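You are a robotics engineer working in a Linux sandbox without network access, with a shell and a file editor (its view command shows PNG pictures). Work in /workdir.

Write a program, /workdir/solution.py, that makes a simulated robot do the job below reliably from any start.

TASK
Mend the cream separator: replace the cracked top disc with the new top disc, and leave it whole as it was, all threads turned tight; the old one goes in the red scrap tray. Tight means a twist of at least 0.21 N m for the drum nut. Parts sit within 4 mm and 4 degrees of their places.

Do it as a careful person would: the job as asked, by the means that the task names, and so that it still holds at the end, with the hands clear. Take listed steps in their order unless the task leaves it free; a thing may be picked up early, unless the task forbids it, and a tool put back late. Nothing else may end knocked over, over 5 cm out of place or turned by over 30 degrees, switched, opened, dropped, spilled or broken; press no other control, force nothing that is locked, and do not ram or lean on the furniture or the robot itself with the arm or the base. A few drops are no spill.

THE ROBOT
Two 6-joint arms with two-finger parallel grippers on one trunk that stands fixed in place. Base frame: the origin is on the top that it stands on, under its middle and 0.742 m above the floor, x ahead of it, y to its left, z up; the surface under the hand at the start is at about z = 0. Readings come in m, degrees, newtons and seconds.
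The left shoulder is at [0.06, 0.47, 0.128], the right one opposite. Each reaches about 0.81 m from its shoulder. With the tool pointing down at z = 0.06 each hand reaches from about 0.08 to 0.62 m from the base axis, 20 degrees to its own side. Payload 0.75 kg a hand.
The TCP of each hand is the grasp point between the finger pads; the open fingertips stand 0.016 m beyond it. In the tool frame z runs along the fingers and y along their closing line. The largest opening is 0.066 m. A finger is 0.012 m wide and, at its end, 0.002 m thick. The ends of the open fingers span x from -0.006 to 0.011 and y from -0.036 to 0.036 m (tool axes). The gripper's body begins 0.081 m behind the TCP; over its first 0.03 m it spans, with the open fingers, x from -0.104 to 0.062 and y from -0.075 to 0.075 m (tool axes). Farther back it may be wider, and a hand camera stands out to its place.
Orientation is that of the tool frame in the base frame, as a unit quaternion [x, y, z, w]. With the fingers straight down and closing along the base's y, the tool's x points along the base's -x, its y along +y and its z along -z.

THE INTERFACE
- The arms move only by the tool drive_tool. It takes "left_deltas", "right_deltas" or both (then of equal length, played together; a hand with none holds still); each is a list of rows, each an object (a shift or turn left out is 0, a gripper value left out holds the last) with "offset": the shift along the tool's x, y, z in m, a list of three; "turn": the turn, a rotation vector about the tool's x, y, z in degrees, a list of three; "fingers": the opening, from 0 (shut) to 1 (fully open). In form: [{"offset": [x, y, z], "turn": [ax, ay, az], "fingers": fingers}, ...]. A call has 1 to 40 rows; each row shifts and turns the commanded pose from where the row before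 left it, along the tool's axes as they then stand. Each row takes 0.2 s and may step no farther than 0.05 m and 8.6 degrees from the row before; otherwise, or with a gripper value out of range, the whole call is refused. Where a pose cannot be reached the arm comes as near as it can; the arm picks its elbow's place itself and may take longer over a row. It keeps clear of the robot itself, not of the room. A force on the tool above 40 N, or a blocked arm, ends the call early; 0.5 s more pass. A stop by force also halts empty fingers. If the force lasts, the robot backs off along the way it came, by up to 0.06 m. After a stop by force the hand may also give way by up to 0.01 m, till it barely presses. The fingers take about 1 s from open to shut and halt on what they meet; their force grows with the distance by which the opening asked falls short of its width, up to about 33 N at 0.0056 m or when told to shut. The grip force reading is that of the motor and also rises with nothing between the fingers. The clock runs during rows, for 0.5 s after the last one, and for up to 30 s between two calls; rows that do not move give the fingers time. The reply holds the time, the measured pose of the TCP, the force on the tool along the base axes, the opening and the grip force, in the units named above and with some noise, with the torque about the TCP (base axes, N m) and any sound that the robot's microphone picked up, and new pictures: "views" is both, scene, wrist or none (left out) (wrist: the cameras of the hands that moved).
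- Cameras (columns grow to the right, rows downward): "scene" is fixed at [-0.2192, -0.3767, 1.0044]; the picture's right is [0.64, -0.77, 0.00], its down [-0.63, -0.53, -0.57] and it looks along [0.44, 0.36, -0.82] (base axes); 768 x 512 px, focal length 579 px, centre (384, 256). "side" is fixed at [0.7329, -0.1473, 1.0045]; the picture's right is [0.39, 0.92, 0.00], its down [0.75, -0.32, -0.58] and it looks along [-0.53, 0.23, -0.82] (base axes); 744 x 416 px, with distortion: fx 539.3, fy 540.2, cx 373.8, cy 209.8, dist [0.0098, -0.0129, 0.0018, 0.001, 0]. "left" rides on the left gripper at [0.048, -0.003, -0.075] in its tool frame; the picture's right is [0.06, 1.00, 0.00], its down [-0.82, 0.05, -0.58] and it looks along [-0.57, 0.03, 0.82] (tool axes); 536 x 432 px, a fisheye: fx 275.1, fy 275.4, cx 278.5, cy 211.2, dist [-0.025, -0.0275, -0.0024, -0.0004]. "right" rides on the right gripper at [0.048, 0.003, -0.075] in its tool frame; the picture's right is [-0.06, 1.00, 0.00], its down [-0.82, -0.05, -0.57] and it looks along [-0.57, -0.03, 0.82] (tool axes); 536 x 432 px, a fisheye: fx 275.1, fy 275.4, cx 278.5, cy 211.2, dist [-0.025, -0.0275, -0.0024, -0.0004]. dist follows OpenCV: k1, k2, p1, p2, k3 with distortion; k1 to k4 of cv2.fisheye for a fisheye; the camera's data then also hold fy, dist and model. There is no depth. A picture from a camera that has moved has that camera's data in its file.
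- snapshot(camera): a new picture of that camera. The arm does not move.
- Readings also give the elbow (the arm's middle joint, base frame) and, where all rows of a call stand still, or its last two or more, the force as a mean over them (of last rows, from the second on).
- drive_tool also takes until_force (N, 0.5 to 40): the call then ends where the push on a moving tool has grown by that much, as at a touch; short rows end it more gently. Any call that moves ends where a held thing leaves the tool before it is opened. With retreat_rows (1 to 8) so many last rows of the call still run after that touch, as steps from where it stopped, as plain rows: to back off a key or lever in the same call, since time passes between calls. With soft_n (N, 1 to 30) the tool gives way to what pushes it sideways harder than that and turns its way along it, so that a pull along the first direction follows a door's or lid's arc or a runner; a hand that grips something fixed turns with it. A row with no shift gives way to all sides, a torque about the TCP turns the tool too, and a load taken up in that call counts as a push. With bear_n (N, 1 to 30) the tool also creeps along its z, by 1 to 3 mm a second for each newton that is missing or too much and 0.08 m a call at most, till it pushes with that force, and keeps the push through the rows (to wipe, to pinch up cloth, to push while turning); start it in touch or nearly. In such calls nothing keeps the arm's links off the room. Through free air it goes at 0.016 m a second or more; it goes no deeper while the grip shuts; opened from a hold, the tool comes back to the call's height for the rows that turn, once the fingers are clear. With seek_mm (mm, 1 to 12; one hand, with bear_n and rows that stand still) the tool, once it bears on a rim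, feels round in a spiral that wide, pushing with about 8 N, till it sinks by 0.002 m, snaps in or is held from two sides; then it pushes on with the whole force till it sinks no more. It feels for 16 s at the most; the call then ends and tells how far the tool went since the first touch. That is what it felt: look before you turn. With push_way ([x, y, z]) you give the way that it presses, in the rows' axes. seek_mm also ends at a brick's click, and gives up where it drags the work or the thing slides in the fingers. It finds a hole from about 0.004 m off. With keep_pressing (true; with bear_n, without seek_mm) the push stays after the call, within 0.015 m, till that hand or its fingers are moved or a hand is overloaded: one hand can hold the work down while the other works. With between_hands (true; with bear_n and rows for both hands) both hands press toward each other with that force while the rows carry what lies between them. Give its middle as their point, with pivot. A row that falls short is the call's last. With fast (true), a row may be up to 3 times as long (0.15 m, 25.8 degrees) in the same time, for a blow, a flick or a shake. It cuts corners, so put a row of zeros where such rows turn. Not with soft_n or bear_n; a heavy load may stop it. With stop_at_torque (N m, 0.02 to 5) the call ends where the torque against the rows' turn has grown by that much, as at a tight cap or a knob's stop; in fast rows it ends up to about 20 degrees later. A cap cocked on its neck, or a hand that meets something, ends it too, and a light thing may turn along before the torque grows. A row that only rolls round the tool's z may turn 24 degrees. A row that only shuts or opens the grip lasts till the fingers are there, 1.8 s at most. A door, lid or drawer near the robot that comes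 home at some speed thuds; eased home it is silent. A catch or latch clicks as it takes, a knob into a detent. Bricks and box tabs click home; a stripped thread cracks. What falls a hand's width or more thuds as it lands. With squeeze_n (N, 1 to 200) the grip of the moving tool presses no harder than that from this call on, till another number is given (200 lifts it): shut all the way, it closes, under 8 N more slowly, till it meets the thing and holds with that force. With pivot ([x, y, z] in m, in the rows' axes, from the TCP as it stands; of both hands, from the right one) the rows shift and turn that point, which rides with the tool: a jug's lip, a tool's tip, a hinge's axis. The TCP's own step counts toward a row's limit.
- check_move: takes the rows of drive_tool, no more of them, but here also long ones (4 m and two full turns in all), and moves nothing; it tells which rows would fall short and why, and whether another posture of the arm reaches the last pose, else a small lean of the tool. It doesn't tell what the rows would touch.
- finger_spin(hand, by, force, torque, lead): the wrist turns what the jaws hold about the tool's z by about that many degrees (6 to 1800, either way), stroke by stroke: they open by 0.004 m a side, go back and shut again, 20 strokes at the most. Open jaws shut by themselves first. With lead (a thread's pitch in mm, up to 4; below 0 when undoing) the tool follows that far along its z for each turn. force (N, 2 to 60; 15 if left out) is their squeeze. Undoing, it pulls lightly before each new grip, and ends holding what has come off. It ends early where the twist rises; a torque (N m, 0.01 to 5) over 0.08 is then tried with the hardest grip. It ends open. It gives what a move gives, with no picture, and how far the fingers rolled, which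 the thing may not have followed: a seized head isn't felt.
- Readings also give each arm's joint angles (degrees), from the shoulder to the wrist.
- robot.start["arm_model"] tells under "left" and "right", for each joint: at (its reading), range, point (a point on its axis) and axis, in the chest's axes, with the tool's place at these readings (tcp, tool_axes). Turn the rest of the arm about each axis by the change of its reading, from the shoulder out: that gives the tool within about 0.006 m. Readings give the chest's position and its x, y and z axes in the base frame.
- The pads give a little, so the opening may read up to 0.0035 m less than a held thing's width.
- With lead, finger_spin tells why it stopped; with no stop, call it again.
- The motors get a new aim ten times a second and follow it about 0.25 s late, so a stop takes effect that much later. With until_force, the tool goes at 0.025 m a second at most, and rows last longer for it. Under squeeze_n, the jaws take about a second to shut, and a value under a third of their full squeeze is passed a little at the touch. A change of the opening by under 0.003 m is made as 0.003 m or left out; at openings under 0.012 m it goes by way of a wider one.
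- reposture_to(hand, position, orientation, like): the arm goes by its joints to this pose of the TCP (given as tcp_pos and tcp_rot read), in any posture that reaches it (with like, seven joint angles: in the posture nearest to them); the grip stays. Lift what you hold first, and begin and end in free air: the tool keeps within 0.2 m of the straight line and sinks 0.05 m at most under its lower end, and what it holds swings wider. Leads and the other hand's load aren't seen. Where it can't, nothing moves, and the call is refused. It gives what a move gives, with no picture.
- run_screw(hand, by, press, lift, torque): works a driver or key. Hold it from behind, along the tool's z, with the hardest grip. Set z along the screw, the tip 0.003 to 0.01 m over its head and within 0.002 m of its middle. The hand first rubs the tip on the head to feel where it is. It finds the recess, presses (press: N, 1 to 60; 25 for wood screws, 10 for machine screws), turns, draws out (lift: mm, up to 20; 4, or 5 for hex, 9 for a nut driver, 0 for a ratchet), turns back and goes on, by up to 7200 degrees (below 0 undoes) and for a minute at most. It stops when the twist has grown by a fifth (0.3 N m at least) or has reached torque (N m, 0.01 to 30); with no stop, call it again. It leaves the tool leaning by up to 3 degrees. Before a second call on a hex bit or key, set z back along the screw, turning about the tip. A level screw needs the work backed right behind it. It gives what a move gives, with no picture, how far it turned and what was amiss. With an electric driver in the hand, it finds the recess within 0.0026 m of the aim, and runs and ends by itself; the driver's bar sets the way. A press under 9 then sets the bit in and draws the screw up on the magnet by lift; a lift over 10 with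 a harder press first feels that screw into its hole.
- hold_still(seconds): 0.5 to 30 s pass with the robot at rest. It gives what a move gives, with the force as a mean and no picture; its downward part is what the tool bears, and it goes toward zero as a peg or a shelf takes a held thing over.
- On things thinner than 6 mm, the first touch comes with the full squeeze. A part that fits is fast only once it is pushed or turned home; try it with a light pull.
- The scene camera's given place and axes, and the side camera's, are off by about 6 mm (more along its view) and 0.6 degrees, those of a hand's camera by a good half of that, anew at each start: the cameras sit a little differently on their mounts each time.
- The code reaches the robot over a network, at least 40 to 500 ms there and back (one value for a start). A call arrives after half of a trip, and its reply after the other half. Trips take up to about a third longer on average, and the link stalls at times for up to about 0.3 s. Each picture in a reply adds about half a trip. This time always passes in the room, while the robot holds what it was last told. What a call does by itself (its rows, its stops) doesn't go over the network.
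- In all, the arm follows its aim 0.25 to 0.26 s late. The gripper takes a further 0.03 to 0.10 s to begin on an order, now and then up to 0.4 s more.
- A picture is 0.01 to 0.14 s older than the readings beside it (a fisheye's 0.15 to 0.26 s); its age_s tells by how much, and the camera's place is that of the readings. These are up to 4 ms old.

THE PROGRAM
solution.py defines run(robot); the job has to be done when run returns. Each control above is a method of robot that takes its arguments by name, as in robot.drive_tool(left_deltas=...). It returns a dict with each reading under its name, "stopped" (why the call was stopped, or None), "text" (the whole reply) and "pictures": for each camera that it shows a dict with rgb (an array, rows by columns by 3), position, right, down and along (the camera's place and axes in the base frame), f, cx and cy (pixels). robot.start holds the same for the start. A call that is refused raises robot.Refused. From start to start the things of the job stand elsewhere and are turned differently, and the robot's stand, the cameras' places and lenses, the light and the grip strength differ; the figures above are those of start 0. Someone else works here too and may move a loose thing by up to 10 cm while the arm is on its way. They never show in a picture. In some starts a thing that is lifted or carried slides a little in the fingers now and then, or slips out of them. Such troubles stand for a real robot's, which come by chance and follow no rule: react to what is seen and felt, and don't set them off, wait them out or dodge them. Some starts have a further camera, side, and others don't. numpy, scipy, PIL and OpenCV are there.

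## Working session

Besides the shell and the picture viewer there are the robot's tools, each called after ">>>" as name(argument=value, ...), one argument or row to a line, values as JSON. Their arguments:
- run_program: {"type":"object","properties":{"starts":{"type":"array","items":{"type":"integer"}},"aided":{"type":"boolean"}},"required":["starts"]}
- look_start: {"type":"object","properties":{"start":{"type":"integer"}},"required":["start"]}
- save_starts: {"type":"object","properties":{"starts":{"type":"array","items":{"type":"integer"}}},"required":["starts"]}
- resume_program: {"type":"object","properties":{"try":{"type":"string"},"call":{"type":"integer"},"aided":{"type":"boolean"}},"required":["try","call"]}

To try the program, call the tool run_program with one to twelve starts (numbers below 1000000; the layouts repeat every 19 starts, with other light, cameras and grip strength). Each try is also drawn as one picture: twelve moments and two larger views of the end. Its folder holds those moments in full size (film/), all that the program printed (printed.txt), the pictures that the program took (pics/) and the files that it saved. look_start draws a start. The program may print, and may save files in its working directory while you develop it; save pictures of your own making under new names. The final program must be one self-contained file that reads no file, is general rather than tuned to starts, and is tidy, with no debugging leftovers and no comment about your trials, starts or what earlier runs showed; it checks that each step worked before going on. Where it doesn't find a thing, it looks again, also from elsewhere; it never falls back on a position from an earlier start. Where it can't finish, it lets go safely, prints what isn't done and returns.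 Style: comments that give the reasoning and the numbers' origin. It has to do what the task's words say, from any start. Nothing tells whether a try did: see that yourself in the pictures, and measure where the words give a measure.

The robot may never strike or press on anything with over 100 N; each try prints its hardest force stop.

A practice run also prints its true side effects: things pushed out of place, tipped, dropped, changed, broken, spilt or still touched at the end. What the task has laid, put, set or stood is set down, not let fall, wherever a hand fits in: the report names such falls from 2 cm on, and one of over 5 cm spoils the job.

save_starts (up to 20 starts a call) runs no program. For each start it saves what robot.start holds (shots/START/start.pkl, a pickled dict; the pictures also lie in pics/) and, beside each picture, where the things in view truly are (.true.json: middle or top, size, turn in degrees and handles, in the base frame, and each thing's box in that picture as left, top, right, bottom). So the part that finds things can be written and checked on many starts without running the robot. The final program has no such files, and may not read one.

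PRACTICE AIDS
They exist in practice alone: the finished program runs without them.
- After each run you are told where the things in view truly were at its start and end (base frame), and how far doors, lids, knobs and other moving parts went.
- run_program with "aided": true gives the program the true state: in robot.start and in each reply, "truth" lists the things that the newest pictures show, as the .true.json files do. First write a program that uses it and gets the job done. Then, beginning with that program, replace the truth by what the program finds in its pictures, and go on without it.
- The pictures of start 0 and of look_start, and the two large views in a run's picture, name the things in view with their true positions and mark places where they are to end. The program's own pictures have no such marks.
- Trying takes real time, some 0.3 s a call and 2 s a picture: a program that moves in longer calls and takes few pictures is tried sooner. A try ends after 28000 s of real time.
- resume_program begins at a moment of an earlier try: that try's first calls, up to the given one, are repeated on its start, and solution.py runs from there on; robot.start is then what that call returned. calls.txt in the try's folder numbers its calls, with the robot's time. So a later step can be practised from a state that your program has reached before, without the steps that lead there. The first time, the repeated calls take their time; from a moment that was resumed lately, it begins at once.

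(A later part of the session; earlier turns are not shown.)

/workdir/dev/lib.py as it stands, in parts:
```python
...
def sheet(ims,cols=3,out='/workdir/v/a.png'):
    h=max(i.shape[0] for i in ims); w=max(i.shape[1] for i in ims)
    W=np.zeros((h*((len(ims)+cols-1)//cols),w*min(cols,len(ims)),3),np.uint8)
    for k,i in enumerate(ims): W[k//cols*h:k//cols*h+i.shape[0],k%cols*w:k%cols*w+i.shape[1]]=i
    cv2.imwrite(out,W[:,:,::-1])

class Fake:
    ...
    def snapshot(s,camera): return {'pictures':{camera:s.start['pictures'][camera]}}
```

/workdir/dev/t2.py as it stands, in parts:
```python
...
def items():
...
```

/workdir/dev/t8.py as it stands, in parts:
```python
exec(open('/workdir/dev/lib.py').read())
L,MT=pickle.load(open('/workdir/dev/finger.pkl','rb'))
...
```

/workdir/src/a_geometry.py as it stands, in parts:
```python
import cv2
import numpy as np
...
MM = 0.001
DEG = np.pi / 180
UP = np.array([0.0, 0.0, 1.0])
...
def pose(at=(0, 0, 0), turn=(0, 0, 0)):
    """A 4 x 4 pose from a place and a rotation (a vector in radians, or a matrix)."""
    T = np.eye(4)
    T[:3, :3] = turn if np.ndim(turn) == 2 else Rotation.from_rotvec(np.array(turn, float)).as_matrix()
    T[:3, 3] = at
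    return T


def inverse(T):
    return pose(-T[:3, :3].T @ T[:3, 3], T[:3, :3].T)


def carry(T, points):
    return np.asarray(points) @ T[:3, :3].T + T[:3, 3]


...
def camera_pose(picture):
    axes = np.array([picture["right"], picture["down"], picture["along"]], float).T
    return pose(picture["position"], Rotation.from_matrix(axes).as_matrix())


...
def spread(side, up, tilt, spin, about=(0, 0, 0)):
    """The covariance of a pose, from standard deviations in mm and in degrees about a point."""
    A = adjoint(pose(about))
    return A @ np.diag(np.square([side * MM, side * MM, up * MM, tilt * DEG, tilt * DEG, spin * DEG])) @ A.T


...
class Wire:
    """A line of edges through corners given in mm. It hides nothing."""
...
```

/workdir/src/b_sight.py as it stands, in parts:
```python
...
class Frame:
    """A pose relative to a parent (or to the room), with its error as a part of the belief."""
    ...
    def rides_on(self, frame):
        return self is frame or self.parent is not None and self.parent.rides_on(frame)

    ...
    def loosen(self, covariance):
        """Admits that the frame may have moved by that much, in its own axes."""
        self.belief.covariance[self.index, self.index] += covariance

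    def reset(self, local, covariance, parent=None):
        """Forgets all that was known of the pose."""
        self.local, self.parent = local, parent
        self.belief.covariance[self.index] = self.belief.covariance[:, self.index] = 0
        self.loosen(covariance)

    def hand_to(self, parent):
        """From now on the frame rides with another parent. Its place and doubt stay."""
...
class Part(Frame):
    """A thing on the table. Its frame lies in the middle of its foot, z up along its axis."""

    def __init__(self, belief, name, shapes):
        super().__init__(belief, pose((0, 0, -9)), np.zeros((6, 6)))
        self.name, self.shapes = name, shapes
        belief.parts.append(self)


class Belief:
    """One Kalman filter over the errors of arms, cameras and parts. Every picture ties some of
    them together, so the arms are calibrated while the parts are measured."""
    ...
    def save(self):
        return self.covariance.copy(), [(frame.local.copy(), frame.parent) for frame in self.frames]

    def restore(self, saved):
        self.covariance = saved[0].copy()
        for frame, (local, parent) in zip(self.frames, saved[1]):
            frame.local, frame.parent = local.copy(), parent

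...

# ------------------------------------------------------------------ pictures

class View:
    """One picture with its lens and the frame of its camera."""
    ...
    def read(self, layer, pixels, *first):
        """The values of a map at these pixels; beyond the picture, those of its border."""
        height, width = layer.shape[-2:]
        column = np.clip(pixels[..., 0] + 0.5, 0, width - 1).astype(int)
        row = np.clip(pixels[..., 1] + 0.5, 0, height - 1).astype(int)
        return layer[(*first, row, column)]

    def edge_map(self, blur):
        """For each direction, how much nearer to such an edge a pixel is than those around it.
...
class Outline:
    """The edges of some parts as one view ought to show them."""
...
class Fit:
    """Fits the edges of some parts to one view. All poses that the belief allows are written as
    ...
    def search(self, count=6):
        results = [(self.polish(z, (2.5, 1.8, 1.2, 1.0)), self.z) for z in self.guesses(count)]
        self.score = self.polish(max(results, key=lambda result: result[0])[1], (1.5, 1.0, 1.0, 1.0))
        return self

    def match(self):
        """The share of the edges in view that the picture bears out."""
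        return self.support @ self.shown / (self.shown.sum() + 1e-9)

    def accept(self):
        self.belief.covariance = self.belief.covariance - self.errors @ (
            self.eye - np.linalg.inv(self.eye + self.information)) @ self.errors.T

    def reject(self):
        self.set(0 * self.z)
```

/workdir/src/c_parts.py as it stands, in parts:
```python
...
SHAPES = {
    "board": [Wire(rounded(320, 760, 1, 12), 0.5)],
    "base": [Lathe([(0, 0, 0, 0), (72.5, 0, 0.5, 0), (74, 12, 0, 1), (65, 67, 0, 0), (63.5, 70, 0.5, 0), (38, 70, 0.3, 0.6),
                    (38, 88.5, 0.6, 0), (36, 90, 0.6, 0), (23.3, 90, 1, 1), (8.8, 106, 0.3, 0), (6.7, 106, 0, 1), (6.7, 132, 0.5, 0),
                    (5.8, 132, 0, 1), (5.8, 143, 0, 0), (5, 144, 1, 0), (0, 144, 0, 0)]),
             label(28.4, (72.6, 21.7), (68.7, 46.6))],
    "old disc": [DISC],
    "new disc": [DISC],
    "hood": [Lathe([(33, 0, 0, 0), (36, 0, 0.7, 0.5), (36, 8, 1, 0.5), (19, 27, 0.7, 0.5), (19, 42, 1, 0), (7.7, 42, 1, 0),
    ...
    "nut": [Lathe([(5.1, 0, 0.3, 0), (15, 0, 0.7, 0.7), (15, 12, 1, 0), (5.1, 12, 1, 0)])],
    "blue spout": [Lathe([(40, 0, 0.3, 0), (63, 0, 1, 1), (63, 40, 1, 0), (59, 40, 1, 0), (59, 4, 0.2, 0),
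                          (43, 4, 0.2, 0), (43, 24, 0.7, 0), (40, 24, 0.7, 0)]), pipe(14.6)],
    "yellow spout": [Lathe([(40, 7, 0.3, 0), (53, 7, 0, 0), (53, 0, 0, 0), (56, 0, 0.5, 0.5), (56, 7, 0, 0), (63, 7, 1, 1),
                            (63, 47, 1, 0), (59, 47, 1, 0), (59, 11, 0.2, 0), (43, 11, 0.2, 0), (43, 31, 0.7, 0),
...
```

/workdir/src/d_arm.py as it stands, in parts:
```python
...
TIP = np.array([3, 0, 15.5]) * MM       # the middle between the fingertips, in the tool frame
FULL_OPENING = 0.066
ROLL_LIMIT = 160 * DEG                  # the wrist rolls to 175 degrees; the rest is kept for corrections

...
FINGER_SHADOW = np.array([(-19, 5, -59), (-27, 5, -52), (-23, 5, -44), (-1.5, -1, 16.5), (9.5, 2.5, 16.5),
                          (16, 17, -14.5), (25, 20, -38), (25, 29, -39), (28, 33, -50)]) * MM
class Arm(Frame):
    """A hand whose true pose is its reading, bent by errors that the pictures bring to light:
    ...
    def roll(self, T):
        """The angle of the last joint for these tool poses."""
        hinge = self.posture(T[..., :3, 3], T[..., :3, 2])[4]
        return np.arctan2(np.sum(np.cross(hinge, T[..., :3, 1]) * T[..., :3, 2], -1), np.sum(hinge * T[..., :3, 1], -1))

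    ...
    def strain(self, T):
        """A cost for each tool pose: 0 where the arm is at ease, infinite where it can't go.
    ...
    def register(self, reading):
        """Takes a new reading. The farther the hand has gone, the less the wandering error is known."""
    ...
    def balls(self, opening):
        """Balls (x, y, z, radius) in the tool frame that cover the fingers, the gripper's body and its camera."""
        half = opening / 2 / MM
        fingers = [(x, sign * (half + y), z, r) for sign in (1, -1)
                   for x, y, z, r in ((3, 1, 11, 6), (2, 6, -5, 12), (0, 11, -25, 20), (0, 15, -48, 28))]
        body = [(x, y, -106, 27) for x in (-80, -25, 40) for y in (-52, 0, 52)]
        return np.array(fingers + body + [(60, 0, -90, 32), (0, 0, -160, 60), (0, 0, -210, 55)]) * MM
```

```bash
cd /workdir; cat > src/e_scene.py <<'EOF'


# ------------------------------------------------------------------ finding things

BOARD_TOP = 12 * MM
# Each part's seat on the base: its height and heading, and the play that it has there (mm, degrees).
SEATS = {"old disc": (90, 0, 0.5), "hood": (90, 0, 0.5), "nut": (132, 0, 0.3),
         "blue spout": (70, 110, 1), "yellow spout": (103, -110, 1.5), "bowl": (143, 0, 2)}
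TILE = 0.08
TILES = np.array([(x, y, BOARD_TOP) for x in np.arange(0.1, 0.55, TILE) for y in np.arange(-0.44, 0.45, TILE)])


class Scene:
    """The arms, the cameras and the parts, and the ways of looking at them."""

    def __init__(self, robot):
        self.robot, self.belief = robot, Belief()
        self.arms = {side: Arm(robot, self.belief, side) for side in ("left", "right")}
        self.fixed = {name: Frame(self.belief, camera_pose(picture), spread(6, 9, 0.6, 0.6))
                      for name, picture in robot.start["pictures"].items() if name not in self.arms}
        self.parts = {name: Part(self.belief, name, shapes) for name, shapes in SHAPES.items()}
        self.base, self.board, self.tray = (self.parts[name] for name in ("base", "board", "tray"))
        self.seats = {}
        for name, (height, heading, play) in SEATS.items():
            self.seats[name] = Frame(self.belief, pose(height * MM * UP, heading * DEG * UP),
                                     spread(0, 0, 0, 8 if heading else 0), self.base)
            self.parts[name].reset(np.eye(4), spread(play, 0.2, 0.1, 0), self.seats[name])

    def family(self, frame):
        return [part for part in self.belief.parts if part.rides_on(frame)]

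    def loose(self):
        """The things that stand on the table by themselves, as far as they have been found."""
        return [part for part in self.belief.parts if part.parent is None and part is not self.board and part.found()]

    # -- pictures

    def fixed_views(self):
        return [View(self.robot.snapshot(camera=name)["pictures"][name], camera) for name, camera in self.fixed.items()]

    def hand_view(self, arm, masked=True):
        picture = self.robot.snapshot(camera=arm.side)["pictures"][arm.side]
        arm.register(camera_pose(picture) @ inverse(arm.mount))
        view = View(picture, arm.camera)
        height, width = view.open.shape
        rows, columns = np.mgrid[:height, :width]
        view.open[np.hypot(columns - view.centre[0], rows - view.centre[1]) > 1.01 * view.focal[0]] = 0    # the lens's rim
        for sign, border in ((1, width), (-1, 0)) if masked else ():
            corners = (FINGER_SHADOW + [0, arm.opening / 2, 0]) * [1, sign, 1]
            line = view.pixels(carry(arm.pose(), np.concatenate(np.linspace(corners[:-1], corners[1:], 4, axis=1))))
            cv2.fillPoly(view.open, [np.int32(np.vstack([line, (border, line[-1, 1]), (border, height), (line[0, 0], height)]))], 0)
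        return view

    def calibrate(self, arm):
        """Finds the hand's camera from how it sees the fingers."""
        fingers = Part(self.belief, "fingers", [Wire((np.array(edge) + [0, arm.opening / 2 / MM, 0]) * [1, sign, 1], 1, False)
                                                for edge in FINGER_EDGES for sign in (1, -1)])
        fingers.reset(np.eye(4), spread(0.15, 0.15, 0, 0), arm)
        self.see(self.hand_view(arm, masked=False), [fingers])
        self.belief.parts.remove(fingers)

    def see(self, view, parts, least=0.5):
        """Corrects the belief by this view, if at least that share of the parts' edges shows."""
        fit = Fit(view, parts).search()
        seen = fit.shown.sum() > 10 and fit.match() > least
        fit.accept() if seen else fit.reject()
        return seen

    def follow(self, view, part, doubts):
        """Sees a part with all that rides on it, allowing for ever more movement until it fits.
        A fit that needs more freedom has to be clearly better than the one before."""
        saved, best = self.belief.save(), (-np.inf, 0, None)
        for doubt in doubts:
            self.belief.restore(saved)
            part.loosen(doubt)
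            fit = Fit(view, self.family(part)).search()
            fit.accept()
            if fit.shown.sum() > 10 and fit.score > best[0] + 2:
                best = fit.score, fit.match(), self.belief.save()
            if best[1] > 0.65:
                break
        self.belief.restore(best[2] if best[1] > 0.45 else saved)
        return best[1] > 0.45

    # -- searching

    def scan(self, view, part, tiles, headings, reach):
        """Slides the part's outline over the table. Returns the best poses that lie apart."""
        steps = np.arange(-reach, reach + MM, 5 * MM)
        shifts = np.array([(x, y, 0) for x in steps for y in steps])
        found, part.parent = [], None
        for tile in tiles:
            for heading in headings:
                part.local = pose(tile, heading * DEG * UP)
                outline = Outline(view, self.family(part))
                some = slice(None, None, len(outline.points) // 400 + 1)
                pixels = view.pixels(outline.points[some] + shifts[:, None])
                weights = outline.weights[some] / (outline.weights[some].sum() + 20)
                scores = view.read(view.edge_map(3), pixels, outline.bins[some]) @ weights
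                found.append((scores.max(), pose(tile + shifts[scores.argmax()], heading * DEG * UP)))
        best = []
        for _, T in sorted(found, key=lambda item: -item[0]):
            if all(np.linalg.norm(T[:3, 3] - other[:3, 3]) > 0.02 for other in best):
                best.append(T)
        return best

    def plausible(self, view, part, T):
        """No part stands inside another, and the tray is red: its hue is below 20 degrees, that of the wood above."""
        if any(np.linalg.norm(T[:2, 3] - other.pose()[:2, 3]) < 0.8 * (COVER[part.name][0, 3] + COVER[other.name][0, 3])
               for other in self.loose() if other is not part):
            return False
        if part is not self.tray:
            return True
        inside = view.pixels(carry(T, [(x, y, 0.02) for x in (-0.04, 0, 0.04) for y in (-0.035, 0, 0.035)]))
        hue, saturation, _ = view.read(cv2.cvtColor(view.rgb, cv2.COLOR_RGB2HSV).transpose(2, 0, 1), inside, slice(None))
        return np.mean(((hue <= 10) | (hue > 170)) & (saturation > 90)) > 0.6

    def find(self, part, views, within=np.inf):
        """Searches each view for the part, up to that far from where it was, and takes the
        place that all the views together bear out best."""
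        saved, best = self.belief.save(), (0, None)
        tiles = TILES[np.linalg.norm(TILES[:, :2] - part.pose()[:2, 3], axis=1) < within + 0.7 * TILE]
        headed = part is self.base or part is self.tray or "spout" in part.name
        for view in views:
            places = self.scan(view, part, tiles, range(0, 180, 15) if part is self.tray else [0], TILE / 2)
            for T in [T for T in places if self.plausible(view, part, T)][:5]:
                if headed:
                    T = self.scan(view, part, [T[:3, 3]], range(0, 360, 6), 5 * MM)[0]
                # The base stands on the board. Small things may also lie off it, or aslant over its edge.
                part.reset(T, spread(15, 0.3, 0.05, 6) if part is self.base else spread(15, 5, 2 if headed else 9, 6 * headed))
                score = 0
                for witness in [view] + [other for other in views if other is not view]:
                    fit = Fit(witness, self.family(part)).search()
                    if fit.shown.sum() > 12 and fit.match() > 0.65:
                        fit.accept()
                        score += fit.score
                    else:
                        fit.reject()
                        if witness is view:
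                            break
                if score > best[0]:
                    best = score, self.belief.save()
                self.belief.restore(saved)
            self.belief.restore(saved)
        self.belief.restore(best[1] or saved)
        return best[1] is not None

    def survey(self):
        """Checks with the fixed cameras that the loose things stand where they did. One that
        doesn't show there and isn't found nearby may just be hidden, and keeps its place."""
        views = self.fixed_views()
        for part in self.loose():
            if not any([self.follow(view, part, [spread(0.5, 0, 0, 0.5)]) for view in views]):
                self.find(part, views, within=0.12)
EOF
cat >> src/c_parts.py <<'EOF'

# Upright cylinders (x, y, top, radius) that cover each thing, the widest first.
COVER = {name: np.array(cylinders) * MM for name, cylinders in {
    "base": [(0, 0, 70, 74), (0, 0, 90, 38), (0, 0, 106, 23), (0, 0, 144, 7)],
    "old disc": [(0, 0, 8, 30), (0, 0, 20, 22), (0, 0, 33, 13)],
    "new disc": [(0, 0, 8, 30), (0, 0, 20, 22), (0, 0, 33, 13)],
    "hood": [(0, 0, 14, 36), (0, 0, 27, 28), (0, 0, 42, 19)],
    "nut": [(0, 0, 12, 15)],
    "blue spout": [(0, 0, 40, 63), (78, 0, 22, 14), (104, 0, 20, 14)],
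    "yellow spout": [(0, 0, 47, 63), (78, 0, 30, 14), (104, 0, 27, 14)],
    "bowl": [(0, 0, 75, 77)],
    "tray": [(0, 0, 28, 55)] + [(x, y, 28, 42) for x in (-30, 30) for y in (-22.5, 22.5)],
}.items()}

# How each part is handled, in mm and degrees. The middle of the pads goes to 'radius' and 'height':
# the wide parts are pinched by their wall, the others by their neck. 'slope' tips the hand outward,
# by the wall's own slope and some 3 degrees for the sag of a thing held at one side. The fingers
# come in at 'opening' and read 'width' on a good grip. From 'entry' above its seat downward the
# part has little play, so there it is lined up before it goes on.
Handling = namedtuple("Handling", "radius height slope opening width entry")
HANDLING = {
    "bowl": Handling(73.3, 65.5, 9, 22, 3, 12),
    "yellow spout": Handling(61, 40.5, 3, 20, 3, 12),
    "blue spout": Handling(61, 33.5, 3, 20, 3, 32),
    "nut": Handling(0, 11.5, 0, 46, 28, 16),
    "hood": Handling(0, 37.5, 0, 56, 37, 20),
    "old disc": Handling(0, 30.5, 0, 46, 24, 37),
    "new disc": Handling(0, 30.5, 0, 46, 24, 37),
}
EOF
sed -i 's/^import cv2$/from collections import namedtuple\n\nimport cv2/' src/a_geometry.py
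python - <<'EOF'
s=open('/workdir/src/b_sight.py').read()
s=s.replace('''        belief.parts.append(self)
''','''        belief.parts.append(self)

    def found(self):
        return self.pose()[2, 3] > -1
''')
s=s.replace('''    """A thing on the table. Its frame lies in the middle of its foot, z up along its axis."""''','''    """A thing on the table. Its frame lies in the middle of its foot, z up along its axis.
    Until it is found it is kept far below the floor, where it hides nothing."""''')
open('/workdir/src/b_sight.py','w').write(s)
EOF
cat > src/f_plan.py <<'EOF'


# ------------------------------------------------------------------ planning

HEADROOM = 20 * MM      # kept over the separator on the way; the hand strays by about half of that
# The robot's own trunk and the feet of its arms, as cylinders like those of the parts.
FIXTURES = np.array([(0, 0, 1, 0.05), (0.06, 0.47, 0.15, 0.11), (0.06, -0.47, 0.15, 0.11)])


def turns(step):
    return np.array([pose(turn=angle * DEG * UP) for angle in range(0, 360, step)])


def lifted(T, height):
    """Poses moved straight up or down to these heights."""
    T = np.array(T)
    T[..., 2, 3] = height
    return T


def crowding(gap, wanted):
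    """A cost that sets in where a gap is less than wanted, and is infinite where things would touch."""
    return np.where(gap > 0, 4 * np.square(np.maximum(1 - gap / wanted, 0)), np.inf)


class Planner:
    """Chooses the arm, the grip and the spot, by trying them all against reach and clearance."""

    def __init__(self, scene):
        self.scene = scene

    def obstacles(self, *left_out):
        """Cylinders for all that stands on the table, but for these frames and what rides on them."""
        parts = [part for loose in self.scene.loose() for part in self.scene.family(loose)
                 if not any(part.rides_on(frame) for frame in left_out)]
        return np.vstack([FIXTURES] + [np.c_[carry(part.pose(), COVER[part.name][:, :3]), COVER[part.name][:, 3]]
                                       for part in parts])

    def ceiling(self, *left_out):
        """The height at which fingertips or a part's foot pass over everything."""
        return self.obstacles(*left_out)[len(FIXTURES):, 2].max() + HEADROOM

    def gap(self, T, balls, cylinders, any_height=False):
        """For each pose, the room between balls that ride on it and the cylinders or the leaflet,
        which stands along the board's far edge and leans back by a quarter of its height."""
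        centres = np.einsum("...ij,bj->...bi", T[..., :3, :3], balls[:, :3]) + T[..., None, :3, 3]
        x, _, z = np.moveaxis(carry(inverse(self.scene.board.pose()), centres), -1, 0)
        room = 0.165 + 0.25 * z - x
        for x, y, top, radius in cylinders:
            aside = np.hypot(centres[..., 0] - x, centres[..., 1] - y) - radius
            above = 0 if any_height else np.maximum(centres[..., 2] - top, 0)
            room = np.minimum(room, np.where(above > 0, np.hypot(np.maximum(aside, 0), above), aside))
        return np.min(room - balls[:, 3], -1)

    def grips(self, part):
        """Tool poses in the part's frame, with their costs. A hand may lean about its closing
        line to reach farther, but the nut has to lie on the axis that the wrist rolls about."""
        how, grips, costs = HANDLING[part.name], [], []
        pad = pose(-PAD * [part.name != "nut", 1, 1])
        for bearing in range(30, 331, 15) if "spout" in part.name else range(0, 360, 15):      # clear of a spout's pipe
            wall = pose(turn=bearing * DEG * UP) @ pose((how.radius * MM, 0, how.height * MM), (0, how.slope * DEG, 0))
            for heading in (90, -90) if how.radius else (90,):
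                for lean in (0,) if part.name == "nut" else range(-28, 29, 7):
                    grips.append(wall @ pose(turn=heading * DEG * UP) @ pose(turn=(0, (180 + lean) * DEG, 0)) @ pad)
                    costs.append((lean / 14) ** 2)
        return np.array(grips), np.array(costs)

    def effort(self, arm, part, places, grips, cylinders):
        """The cost of holding the part by each grip at each place, down there and up at the ceiling."""
        tools = places[:, None] @ grips
        rise = np.maximum(self.ceiling(part) - places[:, None, 2, 3], 0)
        cost = arm.strain(tools) + arm.strain(lifted(tools, tools[..., 2, 3] + rise))
        able = np.isfinite(cost)
        cost[able] += crowding(self.gap(tools[able], arm.balls(HANDLING[part.name].opening * MM), cylinders), 20 * MM)
        return cost

    def spots(self, part):
        """Free places on the board for the part, in the board's frame, with their costs. The
        big parts come off first and go to the far ends, which leaves room for the others."""
        radius = COVER[part.name][0, 3]
        board, edge = self.scene.board.pose(), np.array([0.16, 0.38]) - max(0.8 * radius + 12 * MM, 45 * MM)
        spots = np.array([pose((x, y, BOARD_TOP)) for x in np.linspace(-edge[0], edge[0], 11)
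                          for y in np.linspace(-edge[1], edge[1], 33)])
        spots = (spots[:, None] @ turns(30 if "spout" in part.name else 60)).reshape(-1, 4, 4)
        costs = crowding(self.gap(board @ spots, COVER[part.name], self.obstacles(part), any_height=True) - 12 * MM, 30 * MM)
        costs -= np.abs(spots[:, 1, 3]) * 5 * (radius > 0.05)
        return spots[np.isfinite(costs)], costs[np.isfinite(costs)]

    def goals(self, part, onto):
        """The poses, in that frame, in which the part may be set down on the board, the tray or a seat."""
        if onto is self.scene.board:
            return self.spots(part)
        goals = turns(360 if "spout" in part.name else 15)
        return lifted(goals, 4 * MM * (onto is self.scene.tray)), np.zeros(len(goals))         # the tray's floor is 4 mm thick

    def around(self, part, frame):
        """What a hand has to keep clear of at that frame. On the separator and in the tray the grips fit as they are."""
        return self.obstacles(part, *[home for home in (self.scene.base, self.scene.tray) if frame.rides_on(home)])

    def plan(self, part, onto, holder=None):
        """The best arm, grip and goal for bringing the part onto that frame, or None."""
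        goals, goal_costs = self.goals(part, onto)
        places, start, best = onto.pose() @ goals, part.pose(), (np.inf, None)
        swing = np.arccos(np.clip(places[:, :3, 0] @ start[:3, 0], -1, 1))
        goal_costs = goal_costs + 0.3 * swing ** 2
        for arm in [holder] if holder else self.scene.arms.values():
            if holder:
                grips, costs = inverse(part.local)[None], np.zeros(1)
            else:
                grips, costs = self.grips(part)
                costs += self.effort(arm, part, start[None], grips, self.around(part, part))[0]
            some = np.argsort(costs)[:min(np.isfinite(costs).sum(), 60000 // (len(goals) + 1))]
            if len(some) and len(goals):
                total = self.effort(arm, part, places, grips[some], self.around(part, onto)) + costs[some] + goal_costs[:, None]
                goal, grip = np.unravel_index(np.argmin(total), total.shape)
                if total[goal, grip] < best[0]:
                    best = total[goal, grip], (arm, grips[some[grip]], goals[goal])
        self.cost = best[0]
        return best[1]
EOF
python - <<'EOF'
s=open('/workdir/src/d_arm.py').read()
s=s.replace('''FULL_OPENING = 0.066
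''','''PAD = np.array([3, 0, 7]) * MM          # the middle of what the pads cover of a part
FULL_OPENING = 0.066
''')
open('/workdir/src/d_arm.py','w').write(s)
EOF
cat > dev/t9.py <<'EOF'
exec(open('/workdir/dev/lib.py').read())
import matplotlib; matplotlib.use('Agg')
EOF
python -c "import matplotlib" 
cat > dev/t9.py <<'EOF'
exec(open('/workdir/dev/lib.py').read())
ims=[]
for i in map(int,sys.argv[1:]):
    r=Fake(i); s=Scene(r); pl=Planner(s); P=s.parts; t=time.time()
    for n in ('base','board','tray','new disc'): P[n].reset(r.true[n],spread(1,1,1,1))
    if r.T['new disc']['tilt']: P['new disc'].local=P['new disc'].local@pose(turn=(0,0,-r.T['new disc']['yaw']*DEG))@pose((0.004,0,0),(0,-16*DEG,0))
    steps=[(n,s.board) for n in ('bowl','yellow spout','blue spout','nut','hood')]+[('old disc',s.tray),('new disc',s.seats['old disc'])]+[(n,s.seats[n]) for n in ('hood','nut','blue spout','yellow spout','bowl')]
    im=np.full((300,480,3),255,np.uint8); px=lambda p:(int(240-p[1]*450),int(280-p[0]*450)); out=[]
    c=r.true['board'][:3,3]; cv2.rectangle(im,px(c+[.16,.38,0]),px(c-[.16,.38,0]),(150,150,150))
    for k,(n,onto) in enumerate(steps):
        res=pl.plan(P[n],onto)
        if res is None: out.append(n+' NONE'); break
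        arm,g,goal=res; T0=P[n].pose()@g; P[n].reset(goal,spread(1,1,1,1),onto); T1=P[n].pose()@g
        if onto is s.board: P[n].hand_to(None)
        out.append('%s %s %.1f L%.0f r%.0f>%.0f'%(n[:4],arm.side[0],pl.cost,np.degrees(np.arccos(-T0[2,2])),arm.roll(T0)/DEG,arm.roll(T1)/DEG))
        if k<7:
            for T in (T0,T1): cv2.line(im,px(T[:3,3]),px(T[:3,3]+T[:3,0]*0.03),(255,0,0) if arm.side=='left' else (0,150,0),2)
        if k==4:
            for x,y,_,rad in pl.obstacles(): cv2.circle(im,px((x,y)),int(rad*450),(0,0,0))
    cv2.putText(im,str(i),(5,20),0,0.6,(0,0,0)); ims.append(im)
    print(i,'%.0fs'%(time.time()-t),' | '.join(out))
sheet(ims,3)
EOF
export OMP_NUM_THREADS=1 OPENBLAS_NUM_THREADS=1; python dev/t9.py 0 1 2 3 7 10 13 14 18
```

```text
0 3s bowl l -1.4 L9 r-56>-7 | yell r -1.2 L3 r46>14 | blue l -0.8 L3 r46>30 | nut r 1.8 L0 r2>1 | hood r 1.0 L14 r3>-17 | old  r 0.9 L7 r2>-16 | new  r 1.0 L22 r64>2 | hood r 1.0 L14 r-17>3 | nut r 1.8 L0 r1>2 | blue l 0.2 L3 r30>46 | yell r 0.2 L3 r14>46 | bowl l 0.2 L9 r-7>-56
1 2s bowl l -1.4 L9 r-56>-7 | yell r -1.2 L3 r46>14 | blue l -0.8 L3 r46>29 | nut r 1.8 L0 r2>-14 | hood l 1.1 L14 r-3>18 | old  r 0.8 L7 r2>-16 | new  r 0.8 L7 r3>2 | hood l 1.1 L14 r18>-3 | nut r 1.8 L0 r-14>2 | blue l 0.2 L3 r29>46 | yell r 0.2 L3 r14>46 | bowl l 0.2 L9 r-7>-56
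2 2s bowl r -0.5 L9 r46>16 | yell l 1.2 L21 r-43>-1 | blue l 1.0 L14 r-52>-26 | nut r 0.5 L0 r-5>-9 | hood r 0.5 L7 r10>-37 | old  r 0.4 L7 r10>-19 | new  r 0.4 L19 r21>-6 | hood r 0.5 L7 r-20>10 | nut r 0.5 L0 r-9>-5 | blue l 2.5 L14 r-26>-52 | yell l 2.8 L21 r-1>-43 | bowl r 0.1 L9 r16>30
3 2s bowl l -1.4 L9 r-31>16 | yell l -0.9 L3 r-44>-32 | blue l 0.4 L3 r38>-9 | nut l 3.2 L0 r-85>-71 | hood r 3.9 L21 r0>-21 | old  r 3.6 L21 r0>-15 | new  l 0.6 L7 r-32>-11 | hood r 3.9 L21 r-21>0 | nut l 1.6 L0 r-71>-55 | blue l 0.2 L3 r-9>38 | yell l 0.2 L3 r-32>-44 | bowl l 0.1 L9 r16>-31
7 2s bowl l -1.4 L9 r-31>16 | yell l -0.9 L3 r-44>-32 | blue l 0.4 L3 r38>-9 | nut l 3.2 L0 r-85>-71 | hood l 2.3 L14 r23>5 | old  r 3.6 L21 r0>3 | new  l 0.8 L7 r-60>-11 | hood l 2.3 L14 r5>6 | nut l 1.6 L0 r-71>-55 | blue l 0.2 L3 r-9>38 | yell l 0.2 L3 r-32>-44 | bowl l 0.1 L9 r16>-31
10 1s bowl l 0.7 L17 r-60>-19 | yell r 1.0 L3 r-23>-54 | blue r 1.5 L14 r-60>-53 | nut r 0.5 L0 r10>-23 | hood r 0.5 L7 r-22>-42 | old  r 0.3 L7 r10>3 | new  r 0.4 L19 r21>-6 | hood r 0.5 L7 r-42>-6 | nut r 0.5 L0 r-23>10 | blue r 1.8 L14 r-53>-60 | yell r 0.2 L3 r-54>-23 | bowl l 2.2 L17 r-19>-60
13 2s bowl l -1.4 L9 r-31>16 | yell l -0.9 L3 r-44>-32 | blue l 0.4 L3 r38>-9 | nut l 3.1 L0 r-85>-71 | hood l 3.6 L14 r-46>-64 | old  r 3.6 L21 r0>3 | new  r 3.6 L21 r8>0 | hood l 1.5 L14 r-64>-29 | nut l 1.5 L0 r-71>-55 | blue l 0.2 L3 r-9>38 | yell l 0.2 L3 r-32>-44 | bowl l 0.1 L9 r16>-31
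14 2s bowl r -0.5 L9 r46>16 | yell l 1.2 L21 r-43>-1 | blue l 1.0 L14 r-52>-26 | nut r 0.4 L0 r-5>-4 | hood r 0.5 L7 r10>-37 | old  r 0.4 L7 r10>-19 | new  r 0.3 L7 r-1>-6 | hood r 0.5 L7 r-20>10 | nut r 0.4 L0 r-4>-5 | blue l 2.5 L14 r-26>-52 | yell l 2.8 L21 r-1>-43 | bowl r 0.1 L9 r16>30
18 2s bowl r 0.2 L9 r64>11 | yell l 1.2 L21 r-43>-1 | blue l 1.0 L14 r-52>-26 | nut r 0.4 L0 r-5>-2 | hood r 0.5 L7 r-22>-42 | old  r 0.3 L7 r10>-19 | new  r 0.3 L7 r-7>10 | hood r 0.5 L7 r-42>-6 | nut r 0.4 L0 r-2>-5 | blue l 2.5 L14 r-26>-52 | yell l 2.8 L21 r-1>-43 | bowl r 0.1 L9 r11>46Traceback (most recent call last):
  File "<string>", line 1, in <module>
    import matplotlib
ModuleNotFoundError: No module named 'matplotlib'
```

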